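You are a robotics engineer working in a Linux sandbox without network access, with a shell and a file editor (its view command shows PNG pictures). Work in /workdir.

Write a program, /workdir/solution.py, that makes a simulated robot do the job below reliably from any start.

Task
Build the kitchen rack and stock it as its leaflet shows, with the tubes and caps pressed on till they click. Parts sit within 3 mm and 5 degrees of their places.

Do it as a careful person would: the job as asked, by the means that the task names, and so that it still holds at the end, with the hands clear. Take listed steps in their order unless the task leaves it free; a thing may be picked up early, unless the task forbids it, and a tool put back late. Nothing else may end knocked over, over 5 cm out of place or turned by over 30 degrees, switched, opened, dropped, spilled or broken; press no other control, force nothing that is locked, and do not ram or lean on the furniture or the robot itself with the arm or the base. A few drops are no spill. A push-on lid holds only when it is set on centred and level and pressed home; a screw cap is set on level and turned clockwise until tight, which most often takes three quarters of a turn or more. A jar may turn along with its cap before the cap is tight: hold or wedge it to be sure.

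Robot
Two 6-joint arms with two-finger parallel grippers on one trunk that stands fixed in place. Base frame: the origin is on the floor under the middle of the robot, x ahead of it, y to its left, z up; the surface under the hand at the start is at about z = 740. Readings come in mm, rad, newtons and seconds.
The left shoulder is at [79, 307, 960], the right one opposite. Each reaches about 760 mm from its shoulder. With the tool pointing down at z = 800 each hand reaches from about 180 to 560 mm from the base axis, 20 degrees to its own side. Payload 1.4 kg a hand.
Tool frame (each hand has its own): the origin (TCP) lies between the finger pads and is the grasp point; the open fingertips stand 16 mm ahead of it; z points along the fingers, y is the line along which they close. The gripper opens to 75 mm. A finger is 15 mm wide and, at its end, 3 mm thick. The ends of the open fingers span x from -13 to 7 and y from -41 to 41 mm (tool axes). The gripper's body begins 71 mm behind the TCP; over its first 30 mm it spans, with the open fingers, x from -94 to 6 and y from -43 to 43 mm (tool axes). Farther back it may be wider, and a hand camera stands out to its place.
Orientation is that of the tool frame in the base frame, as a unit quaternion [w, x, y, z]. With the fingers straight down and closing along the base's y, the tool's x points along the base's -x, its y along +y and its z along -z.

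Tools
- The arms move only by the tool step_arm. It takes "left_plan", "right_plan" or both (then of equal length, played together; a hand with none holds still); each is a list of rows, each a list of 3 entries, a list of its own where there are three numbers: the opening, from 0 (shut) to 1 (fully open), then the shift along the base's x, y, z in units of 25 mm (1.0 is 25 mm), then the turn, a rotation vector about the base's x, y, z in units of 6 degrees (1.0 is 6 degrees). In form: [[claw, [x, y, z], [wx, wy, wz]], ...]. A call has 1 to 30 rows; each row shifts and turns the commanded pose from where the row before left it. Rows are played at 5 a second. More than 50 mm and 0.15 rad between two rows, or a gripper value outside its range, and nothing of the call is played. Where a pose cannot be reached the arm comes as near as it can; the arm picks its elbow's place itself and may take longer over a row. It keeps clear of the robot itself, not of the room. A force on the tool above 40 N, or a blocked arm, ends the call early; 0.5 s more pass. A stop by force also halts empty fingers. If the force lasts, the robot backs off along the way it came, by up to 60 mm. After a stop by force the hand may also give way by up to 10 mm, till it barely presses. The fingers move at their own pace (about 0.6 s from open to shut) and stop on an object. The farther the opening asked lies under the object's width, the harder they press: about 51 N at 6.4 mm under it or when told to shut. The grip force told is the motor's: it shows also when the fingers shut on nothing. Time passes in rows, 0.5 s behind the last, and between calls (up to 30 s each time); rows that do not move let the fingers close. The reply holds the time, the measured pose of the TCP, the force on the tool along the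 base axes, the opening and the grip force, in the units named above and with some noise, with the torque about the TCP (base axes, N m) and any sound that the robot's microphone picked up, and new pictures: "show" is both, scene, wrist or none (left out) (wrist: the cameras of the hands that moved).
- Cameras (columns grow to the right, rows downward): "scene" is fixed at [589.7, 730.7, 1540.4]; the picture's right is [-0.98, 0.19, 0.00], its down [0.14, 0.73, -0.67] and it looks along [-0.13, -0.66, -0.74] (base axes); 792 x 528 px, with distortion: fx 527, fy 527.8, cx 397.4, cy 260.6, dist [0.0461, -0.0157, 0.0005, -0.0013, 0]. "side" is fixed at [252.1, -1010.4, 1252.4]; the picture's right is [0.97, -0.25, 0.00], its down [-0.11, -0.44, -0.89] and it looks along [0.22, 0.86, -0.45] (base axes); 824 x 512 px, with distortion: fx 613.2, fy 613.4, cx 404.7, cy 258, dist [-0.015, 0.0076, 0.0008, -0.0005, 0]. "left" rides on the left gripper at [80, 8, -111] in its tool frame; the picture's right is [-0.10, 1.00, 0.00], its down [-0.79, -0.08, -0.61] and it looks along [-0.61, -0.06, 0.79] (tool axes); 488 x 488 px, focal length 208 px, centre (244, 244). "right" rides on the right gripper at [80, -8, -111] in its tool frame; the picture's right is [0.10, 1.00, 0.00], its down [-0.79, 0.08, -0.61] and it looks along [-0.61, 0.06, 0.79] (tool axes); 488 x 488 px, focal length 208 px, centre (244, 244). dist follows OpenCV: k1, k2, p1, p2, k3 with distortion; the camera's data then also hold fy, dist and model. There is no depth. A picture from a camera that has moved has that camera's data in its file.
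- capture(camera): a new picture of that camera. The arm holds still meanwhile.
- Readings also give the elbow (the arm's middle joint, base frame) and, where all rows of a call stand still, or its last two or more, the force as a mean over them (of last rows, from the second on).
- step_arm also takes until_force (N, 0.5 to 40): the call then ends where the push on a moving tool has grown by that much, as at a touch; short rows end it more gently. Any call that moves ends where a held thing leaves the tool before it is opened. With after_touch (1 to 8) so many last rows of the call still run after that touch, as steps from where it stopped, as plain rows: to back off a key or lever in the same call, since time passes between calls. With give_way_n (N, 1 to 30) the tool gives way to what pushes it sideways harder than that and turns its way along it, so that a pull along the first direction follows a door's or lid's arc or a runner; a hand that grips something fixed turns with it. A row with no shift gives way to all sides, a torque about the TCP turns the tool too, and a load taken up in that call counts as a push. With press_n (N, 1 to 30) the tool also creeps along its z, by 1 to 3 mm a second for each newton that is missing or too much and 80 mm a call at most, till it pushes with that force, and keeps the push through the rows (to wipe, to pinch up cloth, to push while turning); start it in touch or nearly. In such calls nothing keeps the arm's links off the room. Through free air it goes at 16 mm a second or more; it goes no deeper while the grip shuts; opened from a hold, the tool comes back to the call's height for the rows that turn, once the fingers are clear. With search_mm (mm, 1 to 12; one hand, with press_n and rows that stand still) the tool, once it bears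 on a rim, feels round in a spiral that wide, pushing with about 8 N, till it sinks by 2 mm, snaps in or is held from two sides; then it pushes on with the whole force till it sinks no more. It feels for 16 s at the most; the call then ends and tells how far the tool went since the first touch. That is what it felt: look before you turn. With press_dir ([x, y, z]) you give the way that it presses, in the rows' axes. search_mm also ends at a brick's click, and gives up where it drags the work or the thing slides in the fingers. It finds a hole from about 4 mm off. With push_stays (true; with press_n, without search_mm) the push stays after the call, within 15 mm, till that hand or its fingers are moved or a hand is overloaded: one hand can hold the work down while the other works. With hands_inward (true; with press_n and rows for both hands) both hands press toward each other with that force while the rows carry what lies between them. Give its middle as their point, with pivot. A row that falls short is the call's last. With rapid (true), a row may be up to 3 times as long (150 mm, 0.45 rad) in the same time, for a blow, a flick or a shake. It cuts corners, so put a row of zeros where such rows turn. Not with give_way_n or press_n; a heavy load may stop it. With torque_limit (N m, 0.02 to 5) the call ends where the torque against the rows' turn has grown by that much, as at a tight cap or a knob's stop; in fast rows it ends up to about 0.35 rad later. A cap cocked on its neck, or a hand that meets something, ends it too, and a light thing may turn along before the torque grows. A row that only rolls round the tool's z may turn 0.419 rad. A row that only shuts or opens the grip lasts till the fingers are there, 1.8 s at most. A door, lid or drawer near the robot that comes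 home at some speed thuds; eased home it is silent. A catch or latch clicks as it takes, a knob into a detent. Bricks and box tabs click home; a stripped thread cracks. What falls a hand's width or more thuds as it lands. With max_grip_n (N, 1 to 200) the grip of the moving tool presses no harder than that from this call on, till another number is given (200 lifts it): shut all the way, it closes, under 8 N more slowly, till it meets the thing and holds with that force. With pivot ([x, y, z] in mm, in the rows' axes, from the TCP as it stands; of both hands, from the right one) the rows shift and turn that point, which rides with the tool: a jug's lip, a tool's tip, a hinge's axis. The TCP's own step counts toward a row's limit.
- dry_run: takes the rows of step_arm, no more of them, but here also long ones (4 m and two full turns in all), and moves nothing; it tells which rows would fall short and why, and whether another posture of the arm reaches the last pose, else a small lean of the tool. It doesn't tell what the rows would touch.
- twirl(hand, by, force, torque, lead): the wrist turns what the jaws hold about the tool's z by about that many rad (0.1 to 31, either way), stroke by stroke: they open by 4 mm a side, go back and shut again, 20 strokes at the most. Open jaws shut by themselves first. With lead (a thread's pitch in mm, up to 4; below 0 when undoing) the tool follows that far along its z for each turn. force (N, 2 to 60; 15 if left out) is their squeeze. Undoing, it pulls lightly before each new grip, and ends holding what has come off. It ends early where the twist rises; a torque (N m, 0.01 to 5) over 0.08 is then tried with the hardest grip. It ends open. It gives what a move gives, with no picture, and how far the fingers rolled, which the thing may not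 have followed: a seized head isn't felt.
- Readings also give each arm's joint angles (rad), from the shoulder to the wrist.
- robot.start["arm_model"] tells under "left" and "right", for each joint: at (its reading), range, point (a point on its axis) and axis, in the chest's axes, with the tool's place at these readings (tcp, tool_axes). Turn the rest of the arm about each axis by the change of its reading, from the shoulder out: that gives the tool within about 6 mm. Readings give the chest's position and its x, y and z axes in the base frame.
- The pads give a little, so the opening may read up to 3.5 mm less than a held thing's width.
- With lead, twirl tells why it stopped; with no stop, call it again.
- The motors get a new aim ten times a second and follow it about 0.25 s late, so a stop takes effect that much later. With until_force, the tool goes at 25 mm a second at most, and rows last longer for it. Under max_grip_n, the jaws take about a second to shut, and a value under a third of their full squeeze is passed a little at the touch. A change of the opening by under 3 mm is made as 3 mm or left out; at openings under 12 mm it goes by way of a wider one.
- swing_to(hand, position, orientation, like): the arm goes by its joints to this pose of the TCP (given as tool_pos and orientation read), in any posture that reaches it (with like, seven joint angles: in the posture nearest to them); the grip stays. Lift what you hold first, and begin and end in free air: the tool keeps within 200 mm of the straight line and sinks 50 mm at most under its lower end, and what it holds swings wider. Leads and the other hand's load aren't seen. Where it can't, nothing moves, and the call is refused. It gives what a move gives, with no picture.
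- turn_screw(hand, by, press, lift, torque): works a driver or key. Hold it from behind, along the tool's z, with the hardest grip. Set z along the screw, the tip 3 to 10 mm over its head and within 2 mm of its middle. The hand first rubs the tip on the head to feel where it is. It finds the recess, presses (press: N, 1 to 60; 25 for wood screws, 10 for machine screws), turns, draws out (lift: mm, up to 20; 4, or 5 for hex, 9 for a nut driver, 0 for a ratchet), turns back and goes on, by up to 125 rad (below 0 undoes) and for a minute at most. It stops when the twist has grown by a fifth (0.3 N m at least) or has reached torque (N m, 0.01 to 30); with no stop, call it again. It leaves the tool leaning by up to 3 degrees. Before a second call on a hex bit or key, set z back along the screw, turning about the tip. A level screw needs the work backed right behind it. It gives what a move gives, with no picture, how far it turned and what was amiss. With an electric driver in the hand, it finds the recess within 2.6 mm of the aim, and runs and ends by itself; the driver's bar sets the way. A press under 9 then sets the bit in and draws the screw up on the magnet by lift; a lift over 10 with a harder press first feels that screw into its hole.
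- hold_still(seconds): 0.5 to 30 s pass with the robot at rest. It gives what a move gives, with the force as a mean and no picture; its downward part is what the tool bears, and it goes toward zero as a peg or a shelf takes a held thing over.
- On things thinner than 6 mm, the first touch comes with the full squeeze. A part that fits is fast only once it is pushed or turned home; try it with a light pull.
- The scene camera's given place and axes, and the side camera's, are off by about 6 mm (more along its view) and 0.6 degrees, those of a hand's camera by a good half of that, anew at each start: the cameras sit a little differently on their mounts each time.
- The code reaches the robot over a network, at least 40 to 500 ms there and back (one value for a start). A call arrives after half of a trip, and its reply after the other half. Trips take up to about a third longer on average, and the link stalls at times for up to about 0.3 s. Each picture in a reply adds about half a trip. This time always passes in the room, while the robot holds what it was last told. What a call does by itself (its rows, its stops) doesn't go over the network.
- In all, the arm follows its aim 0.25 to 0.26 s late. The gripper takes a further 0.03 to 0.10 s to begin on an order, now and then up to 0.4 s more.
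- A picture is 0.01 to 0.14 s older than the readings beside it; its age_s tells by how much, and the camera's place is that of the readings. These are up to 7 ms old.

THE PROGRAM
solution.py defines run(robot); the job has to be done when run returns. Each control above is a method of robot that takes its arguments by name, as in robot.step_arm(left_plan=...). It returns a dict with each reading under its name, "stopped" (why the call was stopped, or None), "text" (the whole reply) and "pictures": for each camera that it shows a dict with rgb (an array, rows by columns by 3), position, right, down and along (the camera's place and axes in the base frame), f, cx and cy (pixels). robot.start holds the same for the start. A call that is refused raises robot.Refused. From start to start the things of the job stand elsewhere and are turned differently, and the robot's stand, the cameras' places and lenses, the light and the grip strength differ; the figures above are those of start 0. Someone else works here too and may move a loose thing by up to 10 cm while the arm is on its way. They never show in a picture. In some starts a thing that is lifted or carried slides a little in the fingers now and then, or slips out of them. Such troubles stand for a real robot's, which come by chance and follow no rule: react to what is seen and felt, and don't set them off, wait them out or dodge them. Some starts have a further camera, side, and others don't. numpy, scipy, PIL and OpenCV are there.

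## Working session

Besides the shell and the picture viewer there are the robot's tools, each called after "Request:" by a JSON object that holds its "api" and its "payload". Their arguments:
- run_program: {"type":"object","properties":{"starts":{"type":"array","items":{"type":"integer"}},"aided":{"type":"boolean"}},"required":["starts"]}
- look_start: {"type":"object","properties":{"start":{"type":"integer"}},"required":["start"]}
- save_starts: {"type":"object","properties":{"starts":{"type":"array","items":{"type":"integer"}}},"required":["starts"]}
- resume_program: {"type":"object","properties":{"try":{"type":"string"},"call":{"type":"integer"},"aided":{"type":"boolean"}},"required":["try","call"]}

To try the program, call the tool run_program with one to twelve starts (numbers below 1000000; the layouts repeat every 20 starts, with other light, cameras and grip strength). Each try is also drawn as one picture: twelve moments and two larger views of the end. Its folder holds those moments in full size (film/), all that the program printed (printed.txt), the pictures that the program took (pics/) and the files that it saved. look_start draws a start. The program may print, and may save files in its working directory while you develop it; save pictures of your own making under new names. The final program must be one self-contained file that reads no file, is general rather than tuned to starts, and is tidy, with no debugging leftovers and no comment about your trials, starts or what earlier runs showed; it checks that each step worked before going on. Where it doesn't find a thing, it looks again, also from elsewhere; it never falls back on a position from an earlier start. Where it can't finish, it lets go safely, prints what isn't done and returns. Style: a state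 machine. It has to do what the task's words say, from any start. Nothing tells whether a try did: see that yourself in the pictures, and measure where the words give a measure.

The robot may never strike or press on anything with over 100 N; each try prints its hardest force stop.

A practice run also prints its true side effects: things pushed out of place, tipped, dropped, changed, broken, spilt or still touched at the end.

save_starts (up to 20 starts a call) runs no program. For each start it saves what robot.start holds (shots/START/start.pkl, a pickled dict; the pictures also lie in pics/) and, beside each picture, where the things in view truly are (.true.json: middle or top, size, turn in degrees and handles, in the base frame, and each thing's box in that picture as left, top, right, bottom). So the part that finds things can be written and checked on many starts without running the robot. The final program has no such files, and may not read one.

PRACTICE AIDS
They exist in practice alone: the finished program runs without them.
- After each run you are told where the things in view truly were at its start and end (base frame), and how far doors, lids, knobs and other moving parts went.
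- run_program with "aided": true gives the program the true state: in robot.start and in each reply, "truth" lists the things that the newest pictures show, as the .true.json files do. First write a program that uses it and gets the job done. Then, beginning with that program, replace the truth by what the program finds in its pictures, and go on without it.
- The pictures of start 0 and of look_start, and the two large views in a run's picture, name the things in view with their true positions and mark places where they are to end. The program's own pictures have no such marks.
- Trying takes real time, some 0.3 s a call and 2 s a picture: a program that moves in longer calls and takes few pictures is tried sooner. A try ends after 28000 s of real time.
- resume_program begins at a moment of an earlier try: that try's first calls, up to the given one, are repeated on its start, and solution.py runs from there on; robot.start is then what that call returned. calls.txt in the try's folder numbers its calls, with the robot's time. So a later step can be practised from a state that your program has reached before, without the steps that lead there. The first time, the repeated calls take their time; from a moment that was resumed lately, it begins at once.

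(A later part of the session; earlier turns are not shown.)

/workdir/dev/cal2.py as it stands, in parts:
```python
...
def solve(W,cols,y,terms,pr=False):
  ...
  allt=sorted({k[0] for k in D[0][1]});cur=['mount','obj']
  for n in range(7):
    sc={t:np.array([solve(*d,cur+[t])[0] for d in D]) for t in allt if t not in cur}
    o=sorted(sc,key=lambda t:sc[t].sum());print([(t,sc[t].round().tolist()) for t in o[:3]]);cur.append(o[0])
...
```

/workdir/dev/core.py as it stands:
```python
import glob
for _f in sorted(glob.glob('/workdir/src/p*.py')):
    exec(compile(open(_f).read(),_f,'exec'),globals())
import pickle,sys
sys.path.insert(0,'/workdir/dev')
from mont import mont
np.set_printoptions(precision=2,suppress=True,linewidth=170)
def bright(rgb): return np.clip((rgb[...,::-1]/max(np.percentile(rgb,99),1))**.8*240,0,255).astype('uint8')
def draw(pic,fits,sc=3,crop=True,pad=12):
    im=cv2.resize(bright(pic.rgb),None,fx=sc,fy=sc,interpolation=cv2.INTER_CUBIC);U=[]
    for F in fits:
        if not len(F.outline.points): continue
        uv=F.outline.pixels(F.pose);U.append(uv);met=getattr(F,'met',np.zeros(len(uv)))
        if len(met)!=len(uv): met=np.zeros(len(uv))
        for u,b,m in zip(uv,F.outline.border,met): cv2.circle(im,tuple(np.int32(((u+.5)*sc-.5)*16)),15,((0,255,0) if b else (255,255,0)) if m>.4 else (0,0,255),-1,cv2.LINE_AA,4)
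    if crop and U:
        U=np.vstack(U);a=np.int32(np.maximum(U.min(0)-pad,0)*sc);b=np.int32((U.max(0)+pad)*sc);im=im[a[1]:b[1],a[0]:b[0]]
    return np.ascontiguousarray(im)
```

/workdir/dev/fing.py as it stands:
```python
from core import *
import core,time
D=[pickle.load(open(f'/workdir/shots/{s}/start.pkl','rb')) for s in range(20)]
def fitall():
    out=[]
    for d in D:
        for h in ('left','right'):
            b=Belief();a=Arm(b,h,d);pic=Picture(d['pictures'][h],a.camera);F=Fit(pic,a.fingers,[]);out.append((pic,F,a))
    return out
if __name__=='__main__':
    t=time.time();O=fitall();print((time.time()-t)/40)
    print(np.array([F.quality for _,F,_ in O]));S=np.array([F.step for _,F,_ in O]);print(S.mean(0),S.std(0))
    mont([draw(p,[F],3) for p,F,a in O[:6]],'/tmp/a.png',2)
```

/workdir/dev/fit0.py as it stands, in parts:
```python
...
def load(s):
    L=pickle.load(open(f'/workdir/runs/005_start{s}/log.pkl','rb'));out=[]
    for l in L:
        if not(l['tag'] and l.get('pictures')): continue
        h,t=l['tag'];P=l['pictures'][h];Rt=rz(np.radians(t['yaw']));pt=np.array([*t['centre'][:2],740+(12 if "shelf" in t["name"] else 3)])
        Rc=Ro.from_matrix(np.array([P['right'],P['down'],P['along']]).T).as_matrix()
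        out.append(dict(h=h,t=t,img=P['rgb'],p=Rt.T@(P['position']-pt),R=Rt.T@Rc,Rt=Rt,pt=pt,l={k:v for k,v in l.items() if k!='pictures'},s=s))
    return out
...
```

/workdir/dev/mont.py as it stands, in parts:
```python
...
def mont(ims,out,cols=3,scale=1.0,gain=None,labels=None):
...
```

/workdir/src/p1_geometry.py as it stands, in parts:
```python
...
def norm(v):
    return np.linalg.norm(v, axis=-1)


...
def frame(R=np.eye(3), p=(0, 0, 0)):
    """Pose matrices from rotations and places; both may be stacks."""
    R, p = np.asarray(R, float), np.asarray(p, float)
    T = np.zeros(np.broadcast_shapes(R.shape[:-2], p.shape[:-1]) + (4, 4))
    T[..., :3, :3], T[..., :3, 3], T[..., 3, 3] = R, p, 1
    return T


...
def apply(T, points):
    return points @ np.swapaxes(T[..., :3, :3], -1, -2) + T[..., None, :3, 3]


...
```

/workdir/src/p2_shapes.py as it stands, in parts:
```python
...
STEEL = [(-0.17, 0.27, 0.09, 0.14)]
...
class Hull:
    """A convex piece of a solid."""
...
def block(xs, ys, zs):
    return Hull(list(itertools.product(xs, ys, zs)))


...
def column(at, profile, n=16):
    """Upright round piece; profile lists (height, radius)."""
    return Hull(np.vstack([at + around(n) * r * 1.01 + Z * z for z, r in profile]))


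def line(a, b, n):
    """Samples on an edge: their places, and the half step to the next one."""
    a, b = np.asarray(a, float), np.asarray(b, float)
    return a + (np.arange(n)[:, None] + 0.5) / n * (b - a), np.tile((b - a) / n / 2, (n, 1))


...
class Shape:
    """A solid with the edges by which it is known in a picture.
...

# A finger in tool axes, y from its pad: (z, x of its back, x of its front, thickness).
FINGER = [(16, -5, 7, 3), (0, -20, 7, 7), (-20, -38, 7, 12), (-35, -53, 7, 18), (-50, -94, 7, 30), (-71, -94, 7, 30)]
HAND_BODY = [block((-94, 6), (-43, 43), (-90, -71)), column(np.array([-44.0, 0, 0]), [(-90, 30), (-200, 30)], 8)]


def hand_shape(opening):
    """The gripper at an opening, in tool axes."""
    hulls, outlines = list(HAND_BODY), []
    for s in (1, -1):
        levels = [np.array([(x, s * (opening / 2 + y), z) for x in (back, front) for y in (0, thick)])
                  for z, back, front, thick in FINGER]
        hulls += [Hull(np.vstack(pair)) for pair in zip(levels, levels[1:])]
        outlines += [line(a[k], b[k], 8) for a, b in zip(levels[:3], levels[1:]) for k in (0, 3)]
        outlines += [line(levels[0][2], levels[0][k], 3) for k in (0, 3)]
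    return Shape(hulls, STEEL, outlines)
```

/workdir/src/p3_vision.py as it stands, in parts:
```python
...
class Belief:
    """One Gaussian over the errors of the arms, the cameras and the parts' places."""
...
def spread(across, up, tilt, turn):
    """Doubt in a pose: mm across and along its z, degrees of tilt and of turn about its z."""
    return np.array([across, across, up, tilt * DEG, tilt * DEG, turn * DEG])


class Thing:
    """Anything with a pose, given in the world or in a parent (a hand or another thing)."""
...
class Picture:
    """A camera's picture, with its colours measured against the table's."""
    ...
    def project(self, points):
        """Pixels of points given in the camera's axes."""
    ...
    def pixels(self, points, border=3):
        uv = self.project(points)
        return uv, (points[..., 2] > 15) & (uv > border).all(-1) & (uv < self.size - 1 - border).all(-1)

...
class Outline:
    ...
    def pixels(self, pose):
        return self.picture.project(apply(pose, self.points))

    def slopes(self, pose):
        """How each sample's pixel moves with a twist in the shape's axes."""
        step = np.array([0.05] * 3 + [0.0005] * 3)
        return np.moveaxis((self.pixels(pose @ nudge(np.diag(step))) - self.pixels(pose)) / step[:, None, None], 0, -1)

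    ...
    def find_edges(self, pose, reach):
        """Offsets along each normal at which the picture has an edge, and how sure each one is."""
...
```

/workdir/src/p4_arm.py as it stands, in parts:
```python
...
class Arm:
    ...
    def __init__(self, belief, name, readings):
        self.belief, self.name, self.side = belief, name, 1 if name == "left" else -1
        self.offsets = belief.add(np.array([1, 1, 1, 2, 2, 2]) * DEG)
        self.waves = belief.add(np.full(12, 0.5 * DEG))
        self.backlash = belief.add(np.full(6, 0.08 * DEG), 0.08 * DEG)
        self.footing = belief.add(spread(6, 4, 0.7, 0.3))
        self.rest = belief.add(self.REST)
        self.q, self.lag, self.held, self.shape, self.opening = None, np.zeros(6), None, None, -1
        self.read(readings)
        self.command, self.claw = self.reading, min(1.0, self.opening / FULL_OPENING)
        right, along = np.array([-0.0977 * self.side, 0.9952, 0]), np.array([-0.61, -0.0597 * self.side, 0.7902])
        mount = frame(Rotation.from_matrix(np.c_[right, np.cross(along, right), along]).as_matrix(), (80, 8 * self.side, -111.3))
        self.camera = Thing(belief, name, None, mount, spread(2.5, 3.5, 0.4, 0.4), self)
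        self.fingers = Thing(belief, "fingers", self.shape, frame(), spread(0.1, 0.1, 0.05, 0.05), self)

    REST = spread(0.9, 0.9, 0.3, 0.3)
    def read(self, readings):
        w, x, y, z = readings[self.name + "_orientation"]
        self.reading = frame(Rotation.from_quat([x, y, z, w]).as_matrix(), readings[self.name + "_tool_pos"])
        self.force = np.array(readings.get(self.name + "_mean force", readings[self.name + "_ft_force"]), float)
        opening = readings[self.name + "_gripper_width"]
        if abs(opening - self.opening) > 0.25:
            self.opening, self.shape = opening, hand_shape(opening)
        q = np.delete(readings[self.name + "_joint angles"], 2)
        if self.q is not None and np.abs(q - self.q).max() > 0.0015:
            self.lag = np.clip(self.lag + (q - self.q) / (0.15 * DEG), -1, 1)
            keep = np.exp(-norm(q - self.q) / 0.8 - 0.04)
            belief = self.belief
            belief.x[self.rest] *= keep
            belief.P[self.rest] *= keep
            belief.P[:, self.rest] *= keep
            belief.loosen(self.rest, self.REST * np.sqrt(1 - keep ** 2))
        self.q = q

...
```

```bash
cd /workdir; cat dev/mot.py dev/truth.py dev/mont.py; cat solution.py
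```

```text
import sys,pickle,time
sys.path.insert(0,'/workdir/dev')
from kin import *
CAM={'left':np.array([80,8,-111.]),'right':np.array([80,-8,-111.])}
class Bot:
    def __init__(s,robot,cmd=None):
        s.r=robot;s.last=dict(robot.start);s.log=[]
        s.cmd={h:(np.array(robot.start[h+'_tool_pos'],float),q2R(robot.start[h+'_orientation'])) for h in SIDE}
        if cmd: s.cmd=cmd
        s.claw={h:min(1,robot.start[h+'_gripper_width']/75) for h in SIDE}
    def keep(s,r,tag):
        s.last.update(r);s.log.append(dict(r,tag=tag,cmd=dict(s.cmd)));return r
    def save(s): pickle.dump(s.log,open('log.pkl','wb'))
    def pose(s,h): return np.array(s.last[h+'_tool_pos'],float),q2R(s.last[h+'_orientation'])
    def rows(s,h,poses,claw=None):
        p,R=s.cmd[h];out=[]
        if claw is not None: s.claw[h]=claw
        for p2,R2 in poses:
            out.append([s.claw[h],((p2-p)/25).tolist(),(Ro.from_matrix(R2@R.T).as_rotvec()/np.radians(6)).tolist()]);p,R=p2,R2
        s.cmd[h]=(p,R);return out
    def path(s,h,p2,R2,step=45,joint=False):
        p,R=s.cmd[h];p2=np.array(p2,float)
        if joint:
            qa,qb=ik(h,p,R)[0],ik(h,p2,R2)[0]
            for n in range(1,200):
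                P=[(p,R)]+[fk(h,qa+(qb-qa)*(i+1)/n) for i in range(n-1)]+[(p2,R2)]
                if all(np.linalg.norm(a[0]-b[0])<step and Ro.from_matrix(a[1].T@b[1]).magnitude()<.14 for a,b in zip(P,P[1:])): return P[1:]
        w=Ro.from_matrix(R2@R.T).as_rotvec();n=int(max(1,np.ceil(np.linalg.norm(p2-p)/step),np.ceil(np.linalg.norm(w)/.14)))
        return [(p+(p2-p)*(i+1)/n,Ro.from_rotvec(w*(i+1)/n).as_matrix()@R) for i in range(n)]
    def move(s,h,p,R=None,claw=None,step=45,hold=1,joint=False,tag='',**kw):
        if R is None: R=s.cmd[h][1]
        q,a,b=ik(h,np.array(p,float),R)
        if a<0 or b<0: print('UNREACHABLE',h,p,q,a,b)
        P=s.path(h,p,R,step,joint);P+=[P[-1]]*hold
        while P:
            k=dict(kw)
            if len(P)>30: k.pop('show',None)
            r=s.keep(s.r.step_arm(**{h+'_plan':s.rows(h,P[:30],claw)},**k),tag);P=P[30:]
            if r['stopped']: print('STOPPED',r['stopped']);break
        return r
    def grip(s,h,claw,n=1,**kw): return s.move(h,*s.cmd[h],claw=claw,hold=n-1,**kw)
    def say(s,h,tag=''):
        r=s.last;p,R=s.pose(h)
        print(tag,'t',r['t'],'pos',p,'err',p-s.cmd[h][0],'rot',np.degrees(Ro.from_matrix(R@s.cmd[h][1].T).as_rotvec()),'F',r[h+'_ft_force'],'w',r[h+'_gripper_width'],'g',r[h+'_grasp_force'],r.get('stopped'))
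def view(h,target,R,d,up=25):
    a=np.radians(37.7-up);dirv=np.array([-np.sin(a),0,np.cos(a)])
    return np.array(target,float)-R@(dirv*d+CAM[h])
import json,glob
def truth(s):
    out=[]
    for f in glob.glob(f'/workdir/shots/{s}/pics/000_*.true.json'):
        for t in json.load(open(f))['things']:
            if not any(o['name']==t['name'] and o['centre']==t['centre'] for o in out): out.append(t)
    return out
if __name__=='__main__':
  for s in range(20):
    T=truth(s)
    print('START',s,len(T))
    for n in ['rack base','rack shelf','food bag box','glove box','baking paper box','long tube','short tube','corner cap']:
        print('  ',n,[(int(t['centre'][0]),int(t['centre'][1]),int(t['yaw'])) for t in T if t['name']==n], set((tuple(t['size']),t['tilt'],tuple(t['foot_top_z'])) for t in T if t['name']==n) if s<3 else '')
import sys,cv2,numpy as np
def mont(ims,out,cols=3,scale=1.0,gain=None,labels=None):
    I=[]
    for k,im in enumerate(ims):
        lab=labels[k] if labels else None
        if isinstance(im,str): lab=lab or im.split('/')[-1][:-4];im=cv2.imread(im)
        if gain=='auto': im=np.clip(im*(235/max(np.percentile(im,99),1)),0,255).astype('uint8')
        if scale!=1: im=cv2.resize(im,None,fx=scale,fy=scale,interpolation=cv2.INTER_CUBIC if scale>1 else cv2.INTER_AREA)
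        im=np.ascontiguousarray(im)
        if lab: cv2.putText(im,str(lab),(3,14),0,.5,(0,255,255),1)
        I.append(im)
    H=max(i.shape[0] for i in I);W=max(i.shape[1] for i in I);rows=-(-len(I)//cols)
    M=np.zeros((H*rows,W*min(cols,len(I)),3),'uint8')
    for k,i in enumerate(I): M[k//cols*H:k//cols*H+i.shape[0],k%cols*W:k%cols*W+i.shape[1]]=i
    cv2.imwrite(out,M)
if __name__=='__main__':
    mont(sys.argv[4:],sys.argv[1],int(sys.argv[2]),float(sys.argv[3]),'auto')
import sys,time,os
sys.path.insert(0,'/workdir/dev')
from mot import *
def run(robot):
    b=Bot(robot)
    b.move('left',[300,350,1000],toolR(0,0),joint=True)
    # right gripper is the model, left camera looks
    b.move('right',[430,-90,940],toolR(0,0),joint=True,hold=3)
    def look(T,R,d,up,tag):
        b.move('left',view('left',T,R,d,up),R,joint=True,hold=4,show='both',tag=tag);b.say('left');b.say('right')
    T=np.array([460,-90,1000.])
    look(T,toolR(-90,75),290,30,'side')
    look(T+[0,0,-45],toolR(-90,80),215,30,'side close')
    b.move('right',[430,-90,940],toolR(90,0),joint=True,hold=3)
    look([430,-45,1010],toolR(-90,75),300,30,'back')
    b.grip('right',0.3,3)
    look([430,-45,1010],toolR(-90,75),300,30,'back')
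    b.grip('right',0,3,show='wrist')
    b.move('left',[300,350,1000],toolR(0,0),joint=True)
    for c in (0,.3,.6,1):
        b.grip('left',c,5,show='wrist',tag='finger')
    b.save()
```

View /workdir/start0/pics/000_scene.png

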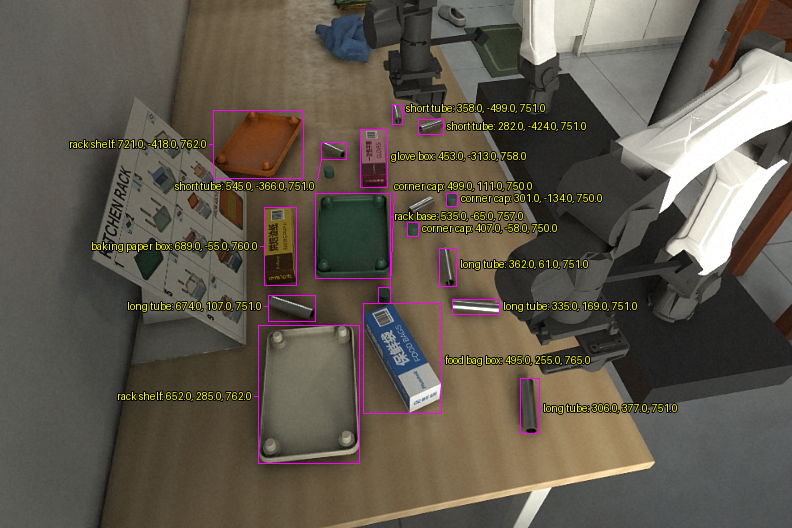

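```bash
cd /workdir; cat dev/kin.py; cd dev; python3 fing.py; ls ../runs ../runs/005_start0 | head -40; cat ../runs/006_start0/printed.txt | head
```

```text
import numpy as np
from scipy.spatial.transform import Rotation as Ro
np.set_printoptions(precision=2,suppress=True,linewidth=160)
SIDE={'left':1.0,'right':-1.0}
LO=np.array([-2.583,-1.536,0.035,-1.536,0.035,-2.059]);HI=np.array([3.019,2.059,3.054,1.536,3.107,2.059])
UP=264.0;FORE=np.hypot(245,60);FOREA=np.arctan2(60,245);WR=74.0;TOOL=np.array([44.0,0,166.3])
def rx(a):c,s=np.cos(a),np.sin(a);return np.array([[1,0,0],[0,c,-s],[0,s,c]])
def ry(a):c,s=np.cos(a),np.sin(a);return np.array([[c,0,s],[0,1,0],[-s,0,c]])
def rz(a):c,s=np.cos(a),np.sin(a);return np.array([[c,-s,0],[s,c,0],[0,0,1]])
DOWN=np.diag([-1.,1,-1])
def fk(h,q,pts=False):
    s=SIDE[h];R=rz(-s*q[0]);p=np.array([60,300*s,960.])+R@[20,0,0];P=[p]
    R=R@ry(q[1]);p=p+R@[0,0,UP];P.append(p)
    R=R@ry(q[2]-np.pi/2);p=p+R@[245,0,60];P.append(p)
    R=R@ry(q[3]-np.pi/2);p=p+R@[0,0,-WR];P.append(p)
    R=R@rx(s*(q[4]-np.pi/2))@rz(s*q[5])@DOWN
    p=p+R@TOOL
    return (p,R,P) if pts else (p,R)
def ik(h,p,R):
    """returns q, reach margin (mm), joint margin (rad)"""
    s=SIDE[h];W=p-R@TOOL-[60,300*s,960.]
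    az=np.arctan2(W[1],W[0]);M=rz(-az)@R@DOWN
    # M = ry(a) rx(b) rz(c)
    b=np.arcsin(np.clip(-M[1,2],-1,1));a=np.arctan2(M[0,2],M[2,2]);c=np.arctan2(M[1,0],M[1,1])
    r=np.hypot(W[0],W[1])-20+WR*np.sin(a);z=W[2]+WR*np.cos(a)
    D=np.hypot(r,z);reach=UP+FORE-D
    Dc=min(max(D,30),UP+FORE-1e-6)
    al=np.arccos((UP**2+Dc**2-FORE**2)/(2*UP*Dc));be=np.arccos((FORE**2+Dc**2-UP**2)/(2*FORE*Dc))
    e=np.arctan2(z,r)
    q2=np.pi/2-(e+al);fa=e-be
    p3=FOREA-fa
    q=np.array([-s*az,q2,p3-q2+np.pi/2,a-p3+np.pi/2,s*b+np.pi/2,s*c])
    return q,reach,min((q-LO).min(),(HI-q).min())
def q2R(q): return Ro.from_quat([q[1],q[2],q[3],q[0]]).as_matrix()
def R2q(R): q=Ro.from_matrix(R).as_quat();return [float(q[3]),float(q[0]),float(q[1]),float(q[2])]
def toolR(az,tilt,roll=0):
    """tool leaning outward by tilt towards azimuth az (deg), rolled about its z"""
    return rz(np.radians(az))@ry(-np.radians(tilt))@rz(np.radians(roll))@DOWN
if __name__=='__main__':
    import pickle
    for s in (0,5,9):
        d=pickle.load(open(f'/workdir/shots/{s}/start.pkl','rb'))
        for h in SIDE:
            q=np.delete(d[h+'_joint angles'],2);p,R=fk(h,q)
            print(p,d[h+'_tool_pos'],np.degrees(Ro.from_matrix(R.T@q2R(d[h+'_orientation'])).magnitude()),ik(h,p,R)[0]-q)
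    rng=np.random.default_rng(0)
    for i in range(5):
        q=np.array([0,.5,1.5,0.5,1.57,0])+rng.uniform(-.6,.6,6)
        for h in SIDE: print(ik(h,*fk(h,q))[0]-q)
    for z in (751,800,850,900,950):
        row=[]
        for t in (-45,-30,0,15,30,45,60,75,90):
            ok=[r for r in range(100,900,5) if min(ik('left',np.array([60+r,300,z]),toolR(0,t))[1:])>0]
            row.append((t,ok[0],ok[-1]) if ok else None)
        print(z,row)
0.10359452366828918
[0.63 0.52 0.61 0.56 0.54 0.55 0.57 0.51 0.55 0.62 0.5  0.5  0.56 0.54 0.64 0.53 0.6  0.52 0.62 0.59 0.55 0.56 0.53 0.57 0.57 0.56 0.64 0.51 0.57 0.54 0.6  0.53 0.55
 0.51 0.66 0.54 0.57 0.58 0.6  0.58]
[-1.24  0.27 -4.55 -0.   -0.02  0.  ] [3.15 2.21 2.7  0.   0.   0.  ]
../runs:
002_start7
003_start0
004_start0
005_start0
005_start1
005_start2
006_start0

../runs/005_start0:
calls.txt
film
film.png
log.pkl
pics
printed.txt
solution.py
 t 7.8 pos [ 453.9   71.  1084.7] err [ 1.9   1.27 -0.69] rot [0.63 0.28 0.5 ] F [-5.8, -1.8, -3.2] w 74.9 g 0.0 None
 t 7.8 pos [431.  -89.2 940.3] err [1.  0.8 0.3] rot [ 0.57 -0.34  0.57] F [-6.2, -3.4, -1.5] w 74.9 g 0.1 None
 t 10.1 pos [ 449.2    2.6 1026.2] err [-2.8   0.98  3.06] rot [-0.08 -0.01 -0.52] F [1.2, 0.6, 2.0] w 74.9 g 0.0 None
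 t 10.1 pos [431.  -89.2 940.2] err [1.  0.8 0.2] rot [ 0.57 -0.34  0.57] F [-5.5, -2.4, -1.3] w 74.9 g 0.1 None
 t 16.2 pos [ 423.5  126.9 1094.8] err [ 1.5   2.25 -1.86] rot [0.58 0.26 0.21] F [-4.9, -2.5, -1.2] w 74.9 g 0.0 None
 t 16.2 pos [431.4 -91.4 937.1] err [ 1.4 -1.4 -2.9] rot [-0.16 -0.16 -0.4 ] F [3.6, 2.5, -1.4] w 74.9 g 0.1 None
 t 19.8 pos [ 423.5  126.9 1094.9] err [ 1.5   2.25 -1.76] rot [0.58 0.26 0.21] F [-3.4, -1.8, -1.1] w 74.9 g 0.2 None
 t 19.8 pos [431.  -91.  937.5] err [ 1.  -1.  -2.5] rot [-0.16 -0.16 -0.32] F [2.0, 1.3, -0.6] w 22.1 g 0.1 None
```

View /tmp/a.png

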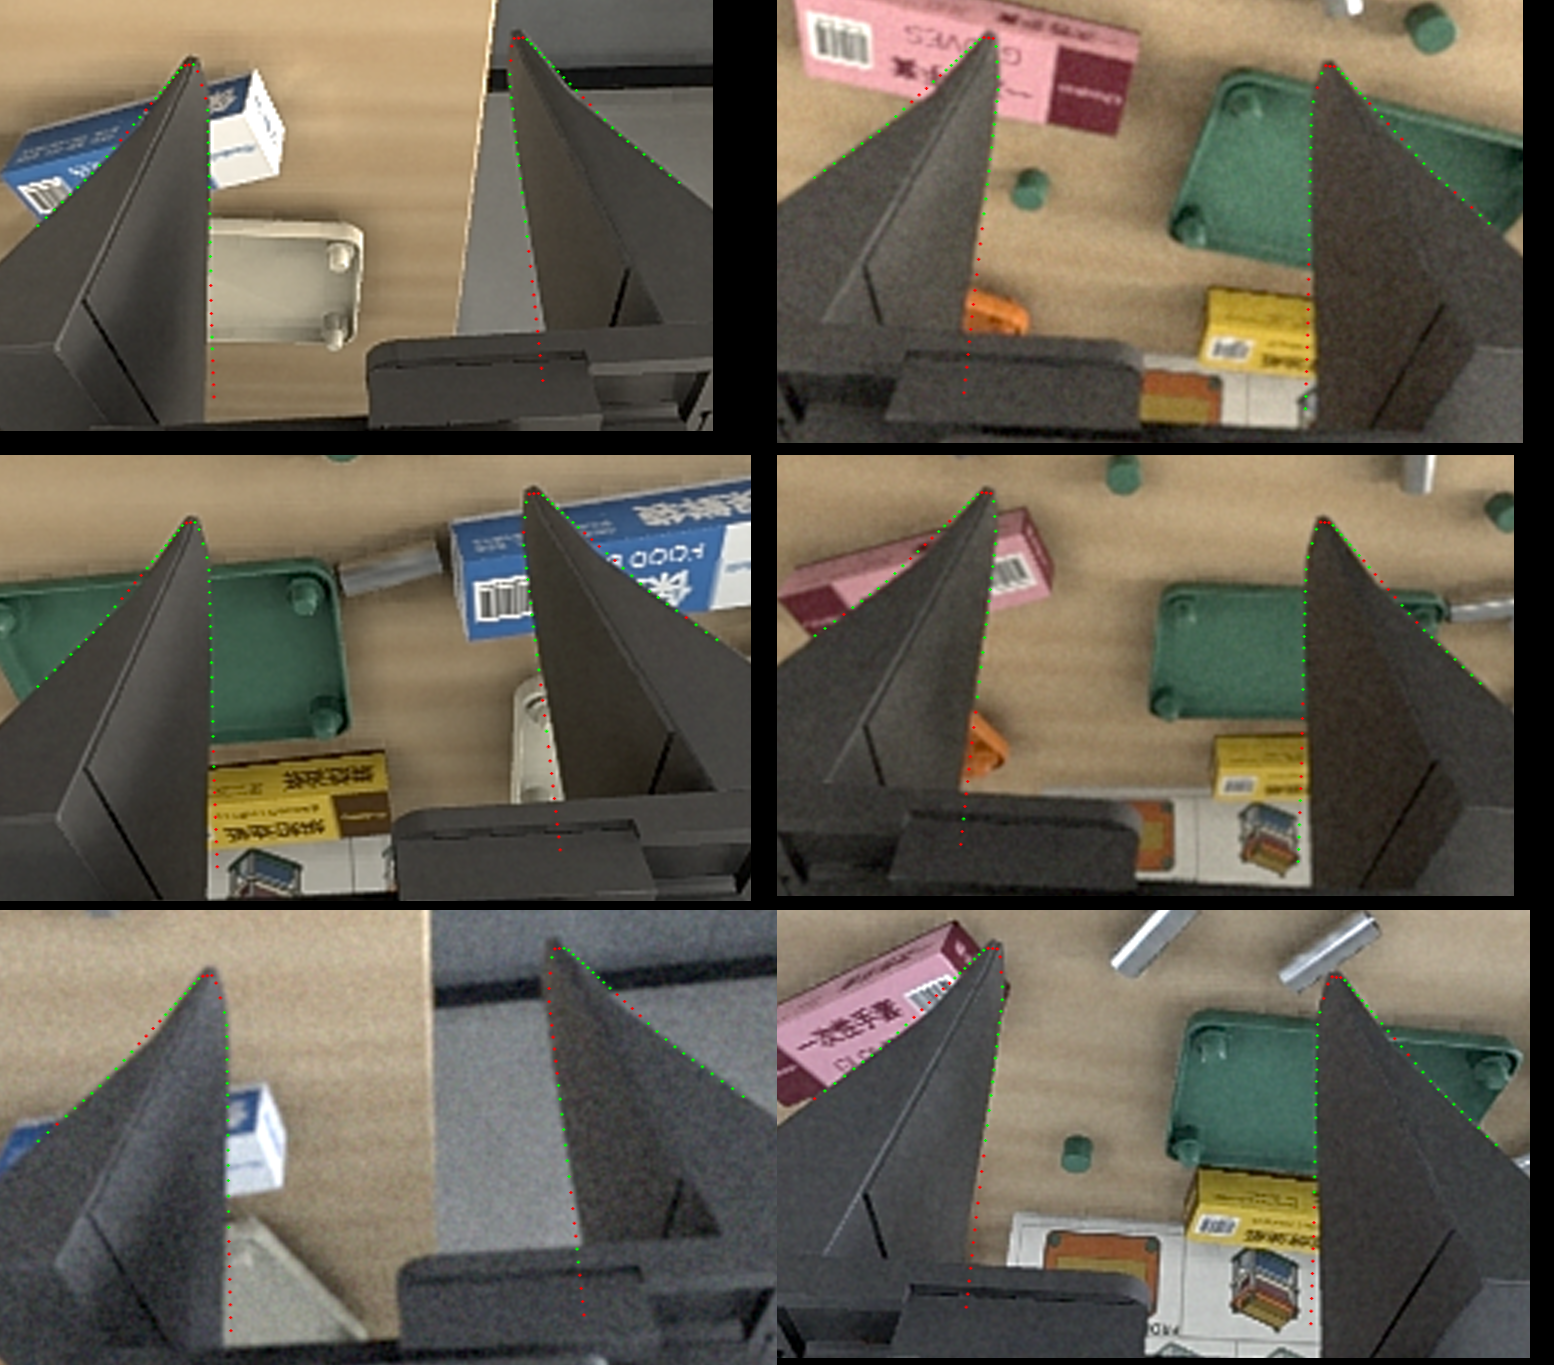

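```bash
cd /workdir/dev; cat > fing2.py <<'E'
from core import *
import core
from scipy.optimize import least_squares
from scipy.sparse import lil_matrix
D=[pickle.load(open(f'/workdir/shots/{s}/start.pkl','rb')) for s in range(20)]
ZS=np.array([16,12,6,0,-6,-20,-35.])
def table(th):
    zs=ZS.copy();zs[0]=th[-1]
    return [(zs[i],th[i],7,th[7+i]) for i in range(7)]+[(-50,-94,7,30),(-71,-94,7,30)]
def hs(opening,tab):
    hulls,outl=list(HAND_BODY),[]
    for s in (1,-1):
        L=[np.array([(x,s*(opening/2+y),z) for x in (b,f) for y in (0,t)]) for z,b,f,t in tab]
        hulls+=[Hull(np.vstack(p)) for p in zip(L,L[1:])]
        N=[2,3,3,3,8,8]
        outl+=[line(L[i][3],L[i+1][3],N[i]) for i in range(6)]+[line(L[i][0],L[i+1][0],N[i]) for i in range(5)]
        outl+=[line(L[0][2],L[0][3],2),line(L[0][2],L[0][0],3)]
    return Shape(hulls,STEEL,outl)
th=np.r_[np.interp(-ZS,[-16,0,20,35],[-5,-20,-38,-53]),np.interp(-ZS,[-16,0,20,35],[3,6,12,18]),17]
P=[]
for d in D:
    for h in ('left','right'):
        b=Belief();a=Arm(b,h,d);P.append((a,Picture(d['pictures'][h],a.camera)))
for it in range(5):
    A=np.zeros((15,15));g=np.zeros(15);O=[]
    for a,pic in P:
        sh=hs(a.opening,table(th));a.fingers.shape=sh;F=Fit(pic,a.fingers,[]);O.append((pic,F))
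        allp=np.vstack([o[0] for o in sh.outlines]);idx=np.array([np.argmin(norm(allp-p)) for p in F.outline.points])
        uv=F.outline.pixels(F.pose);Jt=[]
        for k in range(15):
            t2=th.copy();t2[k]+=.01
            L=table(t2);outl=[]
            for s in (1,-1):
                Lv=[np.array([(x,s*(a.opening/2+y),z) for x in (b,f) for y in (0,t)]) for z,b,f,t in L];N=[2,3,3,3,8,8]
                outl+=[line(Lv[i][3],Lv[i+1][3],N[i]) for i in range(6)]+[line(Lv[i][0],Lv[i+1][0],N[i]) for i in range(5)]+[line(Lv[0][2],Lv[0][3],2),line(Lv[0][2],Lv[0][0],3)]
            p2=np.vstack([o[0] for o in outl])[idx]
            Jt.append(((pic.project(apply(F.pose,p2))-uv)*F.outline.normal).sum(1)/.01)
        Jt=np.array(Jt).T
        off,sure=F.outline.find_edges(F.pose,3);vote=sure*np.exp(-.5*(off/1.5)**2);tot=vote.sum(1);r=(vote*off).sum(1)/(tot+1e-9);w=tot/(tot+.15)/.5**2
        J=np.einsum("si,sik->sk",F.outline.normal,F.outline.slopes(F.pose));S=np.linalg.inv(F.prior)
        H=J.T@(J*w[:,None])+S;B=J.T@(Jt*w[:,None]);gp=J.T@(w*r)-S@F.step
        A+=Jt.T@(Jt*w[:,None])-B.T@np.linalg.solve(H,B);g+=Jt.T@(w*r)-B.T@np.linalg.solve(H,gp)
    th+=np.linalg.solve(A+np.eye(15)*.3,g)
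    S=np.array([F.step for _,F in O]);print(it,th,np.mean([F.quality for _,F in O]),S.mean(0),S.std(0)[:3],np.degrees(S.std(0)[3:]))
print(np.sqrt(np.diag(np.linalg.inv(A+np.eye(15)*.3))))
mont([draw(p,[F],3) for p,F in O[:4]],'/tmp/a.png',2)
E
python3 fing2.py
```

```text
0 [ -4.84  -8.33 -13.55 -17.89 -21.32 -31.53 -53.     2.73   3.29   4.44   5.47   6.31  11.44  17.65  16.02] 0.6967718668066739 [-0.94  0.25 -4.45  0.   -0.01  0.  ] [3.14 2.19 2.62] [0.2  0.17 0.17]
1 [ -4.51  -8.9  -14.11 -18.8  -22.46 -31.87 -53.     2.6    3.43   4.53   5.69   6.51  11.5   17.99  16.78] 0.8183951546675292 [-0.9   0.25 -2.43  0.   -0.    0.  ] [3.15 2.2  2.67] [0.22 0.17 0.17]
2 [ -4.38  -9.29 -14.44 -19.1  -22.77 -32.05 -53.     2.58   3.47   4.59   5.78   6.53  11.62  18.12  17.12] 0.8184089989619233 [-0.82  0.25 -3.23  0.   -0.    0.  ] [3.14 2.2  2.67] [0.21 0.17 0.17]
3 [ -4.35  -9.58 -14.79 -19.32 -23.02 -32.28 -53.     2.57   3.54   4.66   5.86   6.6   11.78  18.25  17.49] 0.8223009374128308 [-0.8   0.25 -3.59  0.   -0.    0.  ] [3.14 2.2  2.66] [0.22 0.16 0.17]
4 [ -4.32  -9.93 -15.23 -19.63 -23.27 -32.56 -53.     2.54   3.63   4.73   5.94   6.69  11.96  18.39  17.91] 0.8222910005262201 [-0.8   0.25 -3.95 -0.   -0.    0.  ] [3.13 2.2  2.66] [0.22 0.16 0.17]
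[0.34 0.3  0.26 0.23 0.2  0.22 1.83 0.08 0.07 0.07 0.05 0.07 0.1  0.11 0.21]
```

```bash
cd /workdir/dev; python3 - <<'E'
s=open('fing2.py').read()
s=s.replace("zs=ZS.copy();zs[0]=th[-1]","zs=ZS.copy();global G0;G0=th[-1]").replace("for y in (0,t)","for y in (G0,t)").replace(",17]",",1.0]").replace("range(5):\n    A","range(7):\n    A")
s=s.replace("for it in range(7)","""LG=[r for r in pickle.load(open('/workdir/runs/006_start0/log.pkl','rb')) if r['tag']=='finger']
for it in range(7)""")
s+="""
for r in LG:
    b=Belief();a=Arm(b,'left',r);pic=Picture(r['pictures']['left'],a.camera);a.fingers.shape=hs(a.opening,table(th));F=Fit(pic,a.fingers,[]);print(a.opening,F.quality,F.step[:3],np.degrees(F.step[3:]));O.insert(0,(pic,F))
mont([draw(p,[F],3) for p,F in O[:6]],'/tmp/a.png',2)
"""
open('fing2.py','w').write(s)
E
python3 fing2.py
```

```text
0 [ -4.84  -8.59 -13.83 -18.64 -21.94 -31.9  -53.     3.05   3.83   4.87   6.13   6.88  11.65  18.06   0.62] 0.7288175966582824 [-2.16  0.26 -0.38  0.   -0.    0.  ] [3.21 2.24 2.72] [0.21 0.15 0.16]
1 [ -4.61  -8.38 -13.66 -18.53 -22.18 -31.43 -53.     2.81   3.6    4.64   5.92   6.59  11.39  17.96   0.3 ] 0.8196849689281919 [-1.93  0.25 -0.43  0.   -0.    0.  ] [3.19 2.23 2.71] [0.21 0.17 0.17]
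2 [ -4.56  -8.34 -13.6  -18.5  -22.14 -31.35 -53.     2.74   3.52   4.56   5.85   6.51  11.35  17.87   0.22] 0.819986335228305 [-1.36  0.25 -1.52  0.   -0.    0.  ] [3.16 2.22 2.69] [0.22 0.17 0.17]
3 [ -4.54  -8.32 -13.58 -18.48 -22.11 -31.33 -53.     2.72   3.49   4.53   5.83   6.49  11.33  17.85   0.18] 0.8201278118004863 [-1.22  0.25 -1.79  0.   -0.    0.  ] [3.16 2.21 2.68] [0.22 0.17 0.17]
4 [ -4.54  -8.32 -13.57 -18.47 -22.11 -31.3  -53.     2.7    3.48   4.51   5.81   6.47  11.32  17.84   0.16] 0.8203325406440941 [-1.16  0.25 -1.89  0.   -0.    0.  ] [3.16 2.21 2.68] [0.22 0.17 0.17]
5 [ -4.53  -8.31 -13.57 -18.47 -22.1  -31.3  -53.     2.69   3.47   4.5    5.81   6.46  11.32  17.84   0.16] 0.8193389023724633 [-1.13  0.25 -1.95  0.   -0.    0.  ] [3.15 2.21 2.68] [0.22 0.17 0.17]
6 [ -4.53  -8.32 -13.56 -18.47 -22.09 -31.3  -53.     2.69   3.46   4.5    5.8    6.46  11.31  17.84   0.15] 0.8202543050382607 [-1.12  0.25 -1.98  0.   -0.    0.  ] [3.15 2.21 2.68] [0.22 0.17 0.17]
[0.35 0.24 0.22 0.2  0.17 0.18 1.83 0.16 0.15 0.15 0.15 0.14 0.14 0.14 0.13]
0.0 0.8595169521469816 [-10.9   -1.65   3.6 ] [ 0.16 -0.89  0.01]
22.1 0.8610213628865978 [-5.22 -1.   -1.39] [-0.   -0.22 -0.11]
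44.9 0.9016282056828563 [-5.46 -1.   -0.73] [-0.12 -0.17 -0.04]
74.9 0.8952103031979947 [-5.65 -1.04 -0.19] [-0.11 -0.11  0.05]
```

```bash
cd /workdir; python3 - <<'E'
s=open('src/p2_shapes.py').read()
a=s.index("# A finger in tool axes");
s=s[:a]+'''# A finger in tool axes, y from its pad: (z, x of its back, x of its front, thickness).
FINGER = [(16, -4.7, 7, 2.8), (2, -17.1, 7, 5.4), (-6, -22.2, 7, 6.6), (-20, -31.4, 7, 11.4), (-35, -48, 7, 18),
          (-50, -94, 7, 30), (-71, -94, 7, 30)]
HAND_BODY = [block((-94, 6), (-43, 43), (-90, -71)), block((-94, 7), (-43, 43), (-71, -58)),
             column(np.array([-44.0, 0, 0]), [(-90, 30), (-200, 30)], 8)]


def hand_shape(opening):
    """The gripper at an opening, in tool axes."""
    hulls, outlines = list(HAND_BODY), []
    for s in (1, -1):
        levels = [np.array([(x, s * (opening / 2 + y), z) for x in (back, front) for y in (0.3, thick)])
                  for z, back, front, thick in FINGER]
        hulls += [Hull(np.vstack(pair)) for pair in zip(levels, levels[1:])]
        outlines += [line(a[3], b[3], n) for a, b, n in zip(levels, levels[1:], (7, 4, 8, 8))]
        outlines += [line(a[0], b[0], n) for a, b, n in zip(levels, levels[1:], (7, 4, 8))]
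        outlines += [line(levels[0][2], levels[0][k], 2) for k in (0, 3)]
    return Shape(hulls, STEEL, outlines)


'''
open('src/p2_shapes.py','w').write(s)
s=open('src/p4_arm.py').read()
s=s.replace("""        self.q, self.lag, self.held, self.shape, self.opening = None, np.zeros(6), None, None, -1
        self.read(readings)
""","""        self.q, self.lag, self.held, self.opening = None, np.zeros(6), None, -1
        self.fingers = Thing(belief, "fingers", None, frame(), spread(0.1, 0.1, 0.05, 0.05), self)
        self.read(readings)
""").replace("""        self.fingers = Thing(belief, "fingers", self.shape, frame(), spread(0.1, 0.1, 0.05, 0.05), self)
""","").replace("self.opening, self.shape = opening, hand_shape(opening)","self.opening, self.fingers.shape = opening, hand_shape(opening)").replace("(80, 8 * self.side, -111.3)","(80.6, 8 * self.side, -110.6)")
open('src/p4_arm.py','w').write(s)
E
cd dev; python3 fing.py; cat ../runs/005_start0/solution.py; cat fit0.py | head -60; python3 -c "
import pickle
L=pickle.load(open('../runs/005_start0/log.pkl','rb'));print(len(L),L[0].keys());print([ (r['tag'][0],r['tag'][1]['name']) if r['tag'] else None for r in L][:10]);print(L[2]['tag'])"
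```

```text
0.09602392315864564
[0.89 0.76 0.86 0.74 0.81 0.85 0.8  0.76 0.86 0.84 0.81 0.73 0.87 0.84 0.88 0.83 0.8  0.75 0.83 0.85 0.82 0.79 0.73 0.81 0.82 0.79 0.88 0.74 0.87 0.8  0.84 0.82 0.84
 0.8  0.88 0.78 0.86 0.87 0.85 0.84]
[-0.73  0.25 -0.85  0.   -0.    0.  ] [3.16 2.21 2.68 0.   0.   0.  ]
import sys,time,os
sys.path.insert(0,'/workdir/dev')
from mot import *
def run(robot):
    b=Bot(robot);rng=np.random.default_rng(1)
    T=robot.start['truth']
    base=[t for t in T if t['name']=='rack base'][0]
    sh=[t for t in T if t['name']=='rack shelf']
    for h in ('left','right'):
        o='right' if h=='left' else 'left'
        b.move(o,[300,450*SIDE[o],1000],toolR(30*SIDE[o],0),joint=True)
        mine=max(sh,key=lambda t:t['centre'][1]*SIDE[h])
        n=0
        while n<26:
            t=base if n<18 else mine
            c=np.array(t['centre'],float)
            az=np.degrees(np.arctan2(c[1]-300*SIDE[h],c[0]-60))
            R=toolR(az+rng.uniform(-70,70),rng.uniform(-15,60),rng.uniform(-70,70)*(rng.random()<.5))
            p=view(h,c+rng.uniform(-20,20,3)*[1,1,0],R,rng.uniform(190,330),rng.uniform(12,27))
            q,a,m=ik(h,p,R)
            cam=p+R@CAM[h];body=p+R@[-94,0,-71]
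            if a<5 or m<.1 or p[2]<840 or cam[2]<840 or body[2]<850 or p[0]>680 or cam[0]<270 or body[0]>720: continue
            if any(min(x[0][2],(x[0]+x[1]@CAM[h])[2])<825 for x in b.path(h,p,R,joint=True)): continue
            b.move(h,p,R,joint=True,hold=5,show='wrist',tag=(h,t));n+=1
    b.save()
import sys,pickle,cv2
sys.path.insert(0,'/workdir/dev')
from kin import *
from mont import mont
G=dict(H=18.,wall=2.5,floor=4.,rc=14.,px=97.,py=57.,rb=12.,hb=18.,rp=7.6,hp=32.,rt=5.5,hc=28.5,rf=7.5,rft=5.,hf=12.,ins=1.,zb=1.,A=115.,B=75.)
def loop(a,b,r,z,n=(26,16,4)):
    X=[];T=[];N=[]
    for k,(sx,sy) in enumerate(((1,1),(-1,1),(-1,-1),(1,-1))):
        an=np.pi/2*(k+(np.arange(n[2])+.5)/n[2]);nn=np.c_[np.cos(an),np.sin(an),0*an]
        X.append(nn*r+[sx*(a-r),sy*(b-r),z]);N.append(nn)
        m=n[k%2];u=((np.arange(m)+.5)/m*2-1)
        if k%2==0: X.append(np.c_[u*(a-r),np.full(m,sy*b),np.full(m,z)]);N.append(np.tile([0,sy,0],(m,1)))
        else: X.append(np.c_[np.full(m,sx*a),u*(b-r),np.full(m,z)]);N.append(np.tile([sx,0,0],(m,1)))
    X=np.vstack(X);N=np.vstack(N).astype(float);return X,np.cross([0,0,1],N),N
def circle(c,r,n=16):
    an=np.arange(n)*2*np.pi/n;N=np.c_[np.cos(an),np.sin(an),0*an];return c+N*r,np.cross([0,0,1],N),N
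def sides(c,z0,z1,r0,r1,eye,n):
    d=eye[:2]-c[:2];D=np.hypot(*d);u=(np.arange(n)+.5)/n
    k=(r1-r0)/(z1-z0);cs=np.clip((r0+k*(eye[2]-z0))/D,-1,1);out=[]
    for sg in (1,-1):
        an=np.arctan2(d[1],d[0])+sg*np.arccos(cs);N=np.array([np.cos(an),np.sin(an),0])
        a=np.r_[c[:2],z0]+N*r0;b=np.r_[c[:2],z1]+N*r1
        out.append((a+u[:,None]*(b-a),np.tile((b-a)/np.linalg.norm(b-a),(n,1)),np.tile(N,(n,1))))
    return [np.vstack(x) for x in zip(*out)]
def edges(g,eye,feet):
    E=[(loop(g['A'],g['B'],g['rc'],g['H']),0),(loop(g['A']-g['wall'],g['B']-g['wall'],g['rc']-g['wall'],g['H']),1),(loop(g['A']-g['ins'],g['B']-g['ins'],g['rc']-g['ins'],g['zb']),2),(loop(g['A']-g['wall'],g['B']-g['wall'],g['rc']-g['wall'],g['floor']),3)]
    for sx in (1,-1):
        for sy in (1,-1):
            c=np.array([sx*g['px'],sy*g['py'],0])
            E+=[(circle(c+[0,0,g['hb']],g['rb']),4),(sides(c,g['floor'],g['hb'],g['rb'],g['rb'],eye,4),5),(sides(c,g['hb'],g['hc'],g['rp'],g['rp'],eye,4),6),
                (sides(c,g['hc'],g['hp'],g['rp'],g['rt'],eye,1),7),(circle(c+[0,0,g['hp']],g['rt'],12),8),(circle(c+[0,0,g['floor']],g['rb']),9),(circle(c+[0,0,g['hb']],g['rp'],12),10)]
            E+=[(sides(np.array([sx*(g['A']-g['rc']),sy*(g['B']-g['rc']),0]),g['zb']+2,g['H']-1,g['rc'],g['rc'],eye,3),11)]
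    X,T,N=[np.vstack(x) for x in zip(*[e[0] for e in E])]
    return X,T,N,np.concatenate([np.full(len(e[0][0]),e[1]) for e in E])
def sdf(g,P):
    A=np.abs(P[...,:2]);z=P[...,2]
    q=A-[g['A']-g['rc'],g['B']-g['rc']];d=np.hypot(np.maximum(q[...,0],0),np.maximum(q[...,1],0))+np.minimum(q.max(-1),0)-g['rc']
    body=np.maximum(np.maximum(d,np.maximum(z-g['H'],-z)),-np.maximum(d+g['wall'],g['floor']-z))
    r=np.hypot(A[...,0]-g['px'],A[...,1]-g['py'])
    boss=np.maximum(r-g['rb'],np.maximum(z-g['hb'],-z));peg=np.maximum(r-np.interp(z,[g['hc'],g['hp']],[g['rp'],g['rt']]),np.maximum(z-g['hp'],-z))
    return np.minimum(body,np.minimum(boss,peg))
def hidden(g,X,eye):
    d=eye-X;d/=np.linalg.norm(d,axis=1)[:,None];t=np.full(len(X),1.5);hit=np.zeros(len(X),bool)
    for i in range(40):
        s=sdf(g,X+d*t[:,None]);hit|=s<-.15;t+=np.maximum(np.abs(s),.9)
    return hit
def pierces(g,X,eye):
    d=X-eye;d/=np.linalg.norm(d,axis=1)[:,None];t=np.full(len(X),-60.);hit=np.zeros(len(X),bool)
    for i in range(60):
        s=sdf(g,X+d*t[:,None]);hit|=s<0;t+=np.maximum(np.abs(s),.8)
    return hit
def proj(p,R,X,f=207.7):
    Y=(X-p)@R;return Y[...,:2]/Y[...,2:]*f+243.5
def gripmask(h):
    m=np.zeros((488,488),'uint8')
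    poly=np.array([[190,200],[195,305],[285,305],[285,210],[305,210],[398,305],[398,350],[350,400],[320,488],[140,488],[100,400],[60,320],[150,225]])
    if h=='left': poly[:,0]=488-poly[:,0]
    cv2.fillPoly(m,[poly],1);return cv2.dilate(m,np.ones((9,9),'uint8'))>0
def measure(img,uv,nrm,L,col,sil):
    s=np.arange(-L-2,L+2.01,.5);tg=nrm[:,::-1]*[1,-1]
54 dict_keys(['stopped', 'text', 't', 'left_tool_pos', 'left_orientation', 'left_ft_force', 'left_torque', 'left_gripper_width', 'left_grasp_force', 'left_joint angles', 'left_elbow', 'right_tool_pos', 'right_orientation', 'right_ft_force', 'right_torque', 'right_gripper_width', 'right_grasp_force', 'right_joint angles', 'right_elbow', "right joints allow a turn about the tool's z of", 'chest position', 'chest axes', 'truth', 'pictures', 'tag', 'cmd'])
[None, ('left', 'rack base'), ('left', 'rack base'), ('left', 'rack base'), ('left', 'rack base'), ('left', 'rack base'), ('left', 'rack base'), ('left', 'rack base'), ('left', 'rack base'), ('left', 'rack base')]
('left', {'name': 'rack base', 'centre': [535.0, -65.0, 757.0], 'size': [230.0, 150.0, 35.0], 'yaw': -98.0, 'tilt': 0, 'foot_top_z': [740.0, 775.0]})
```

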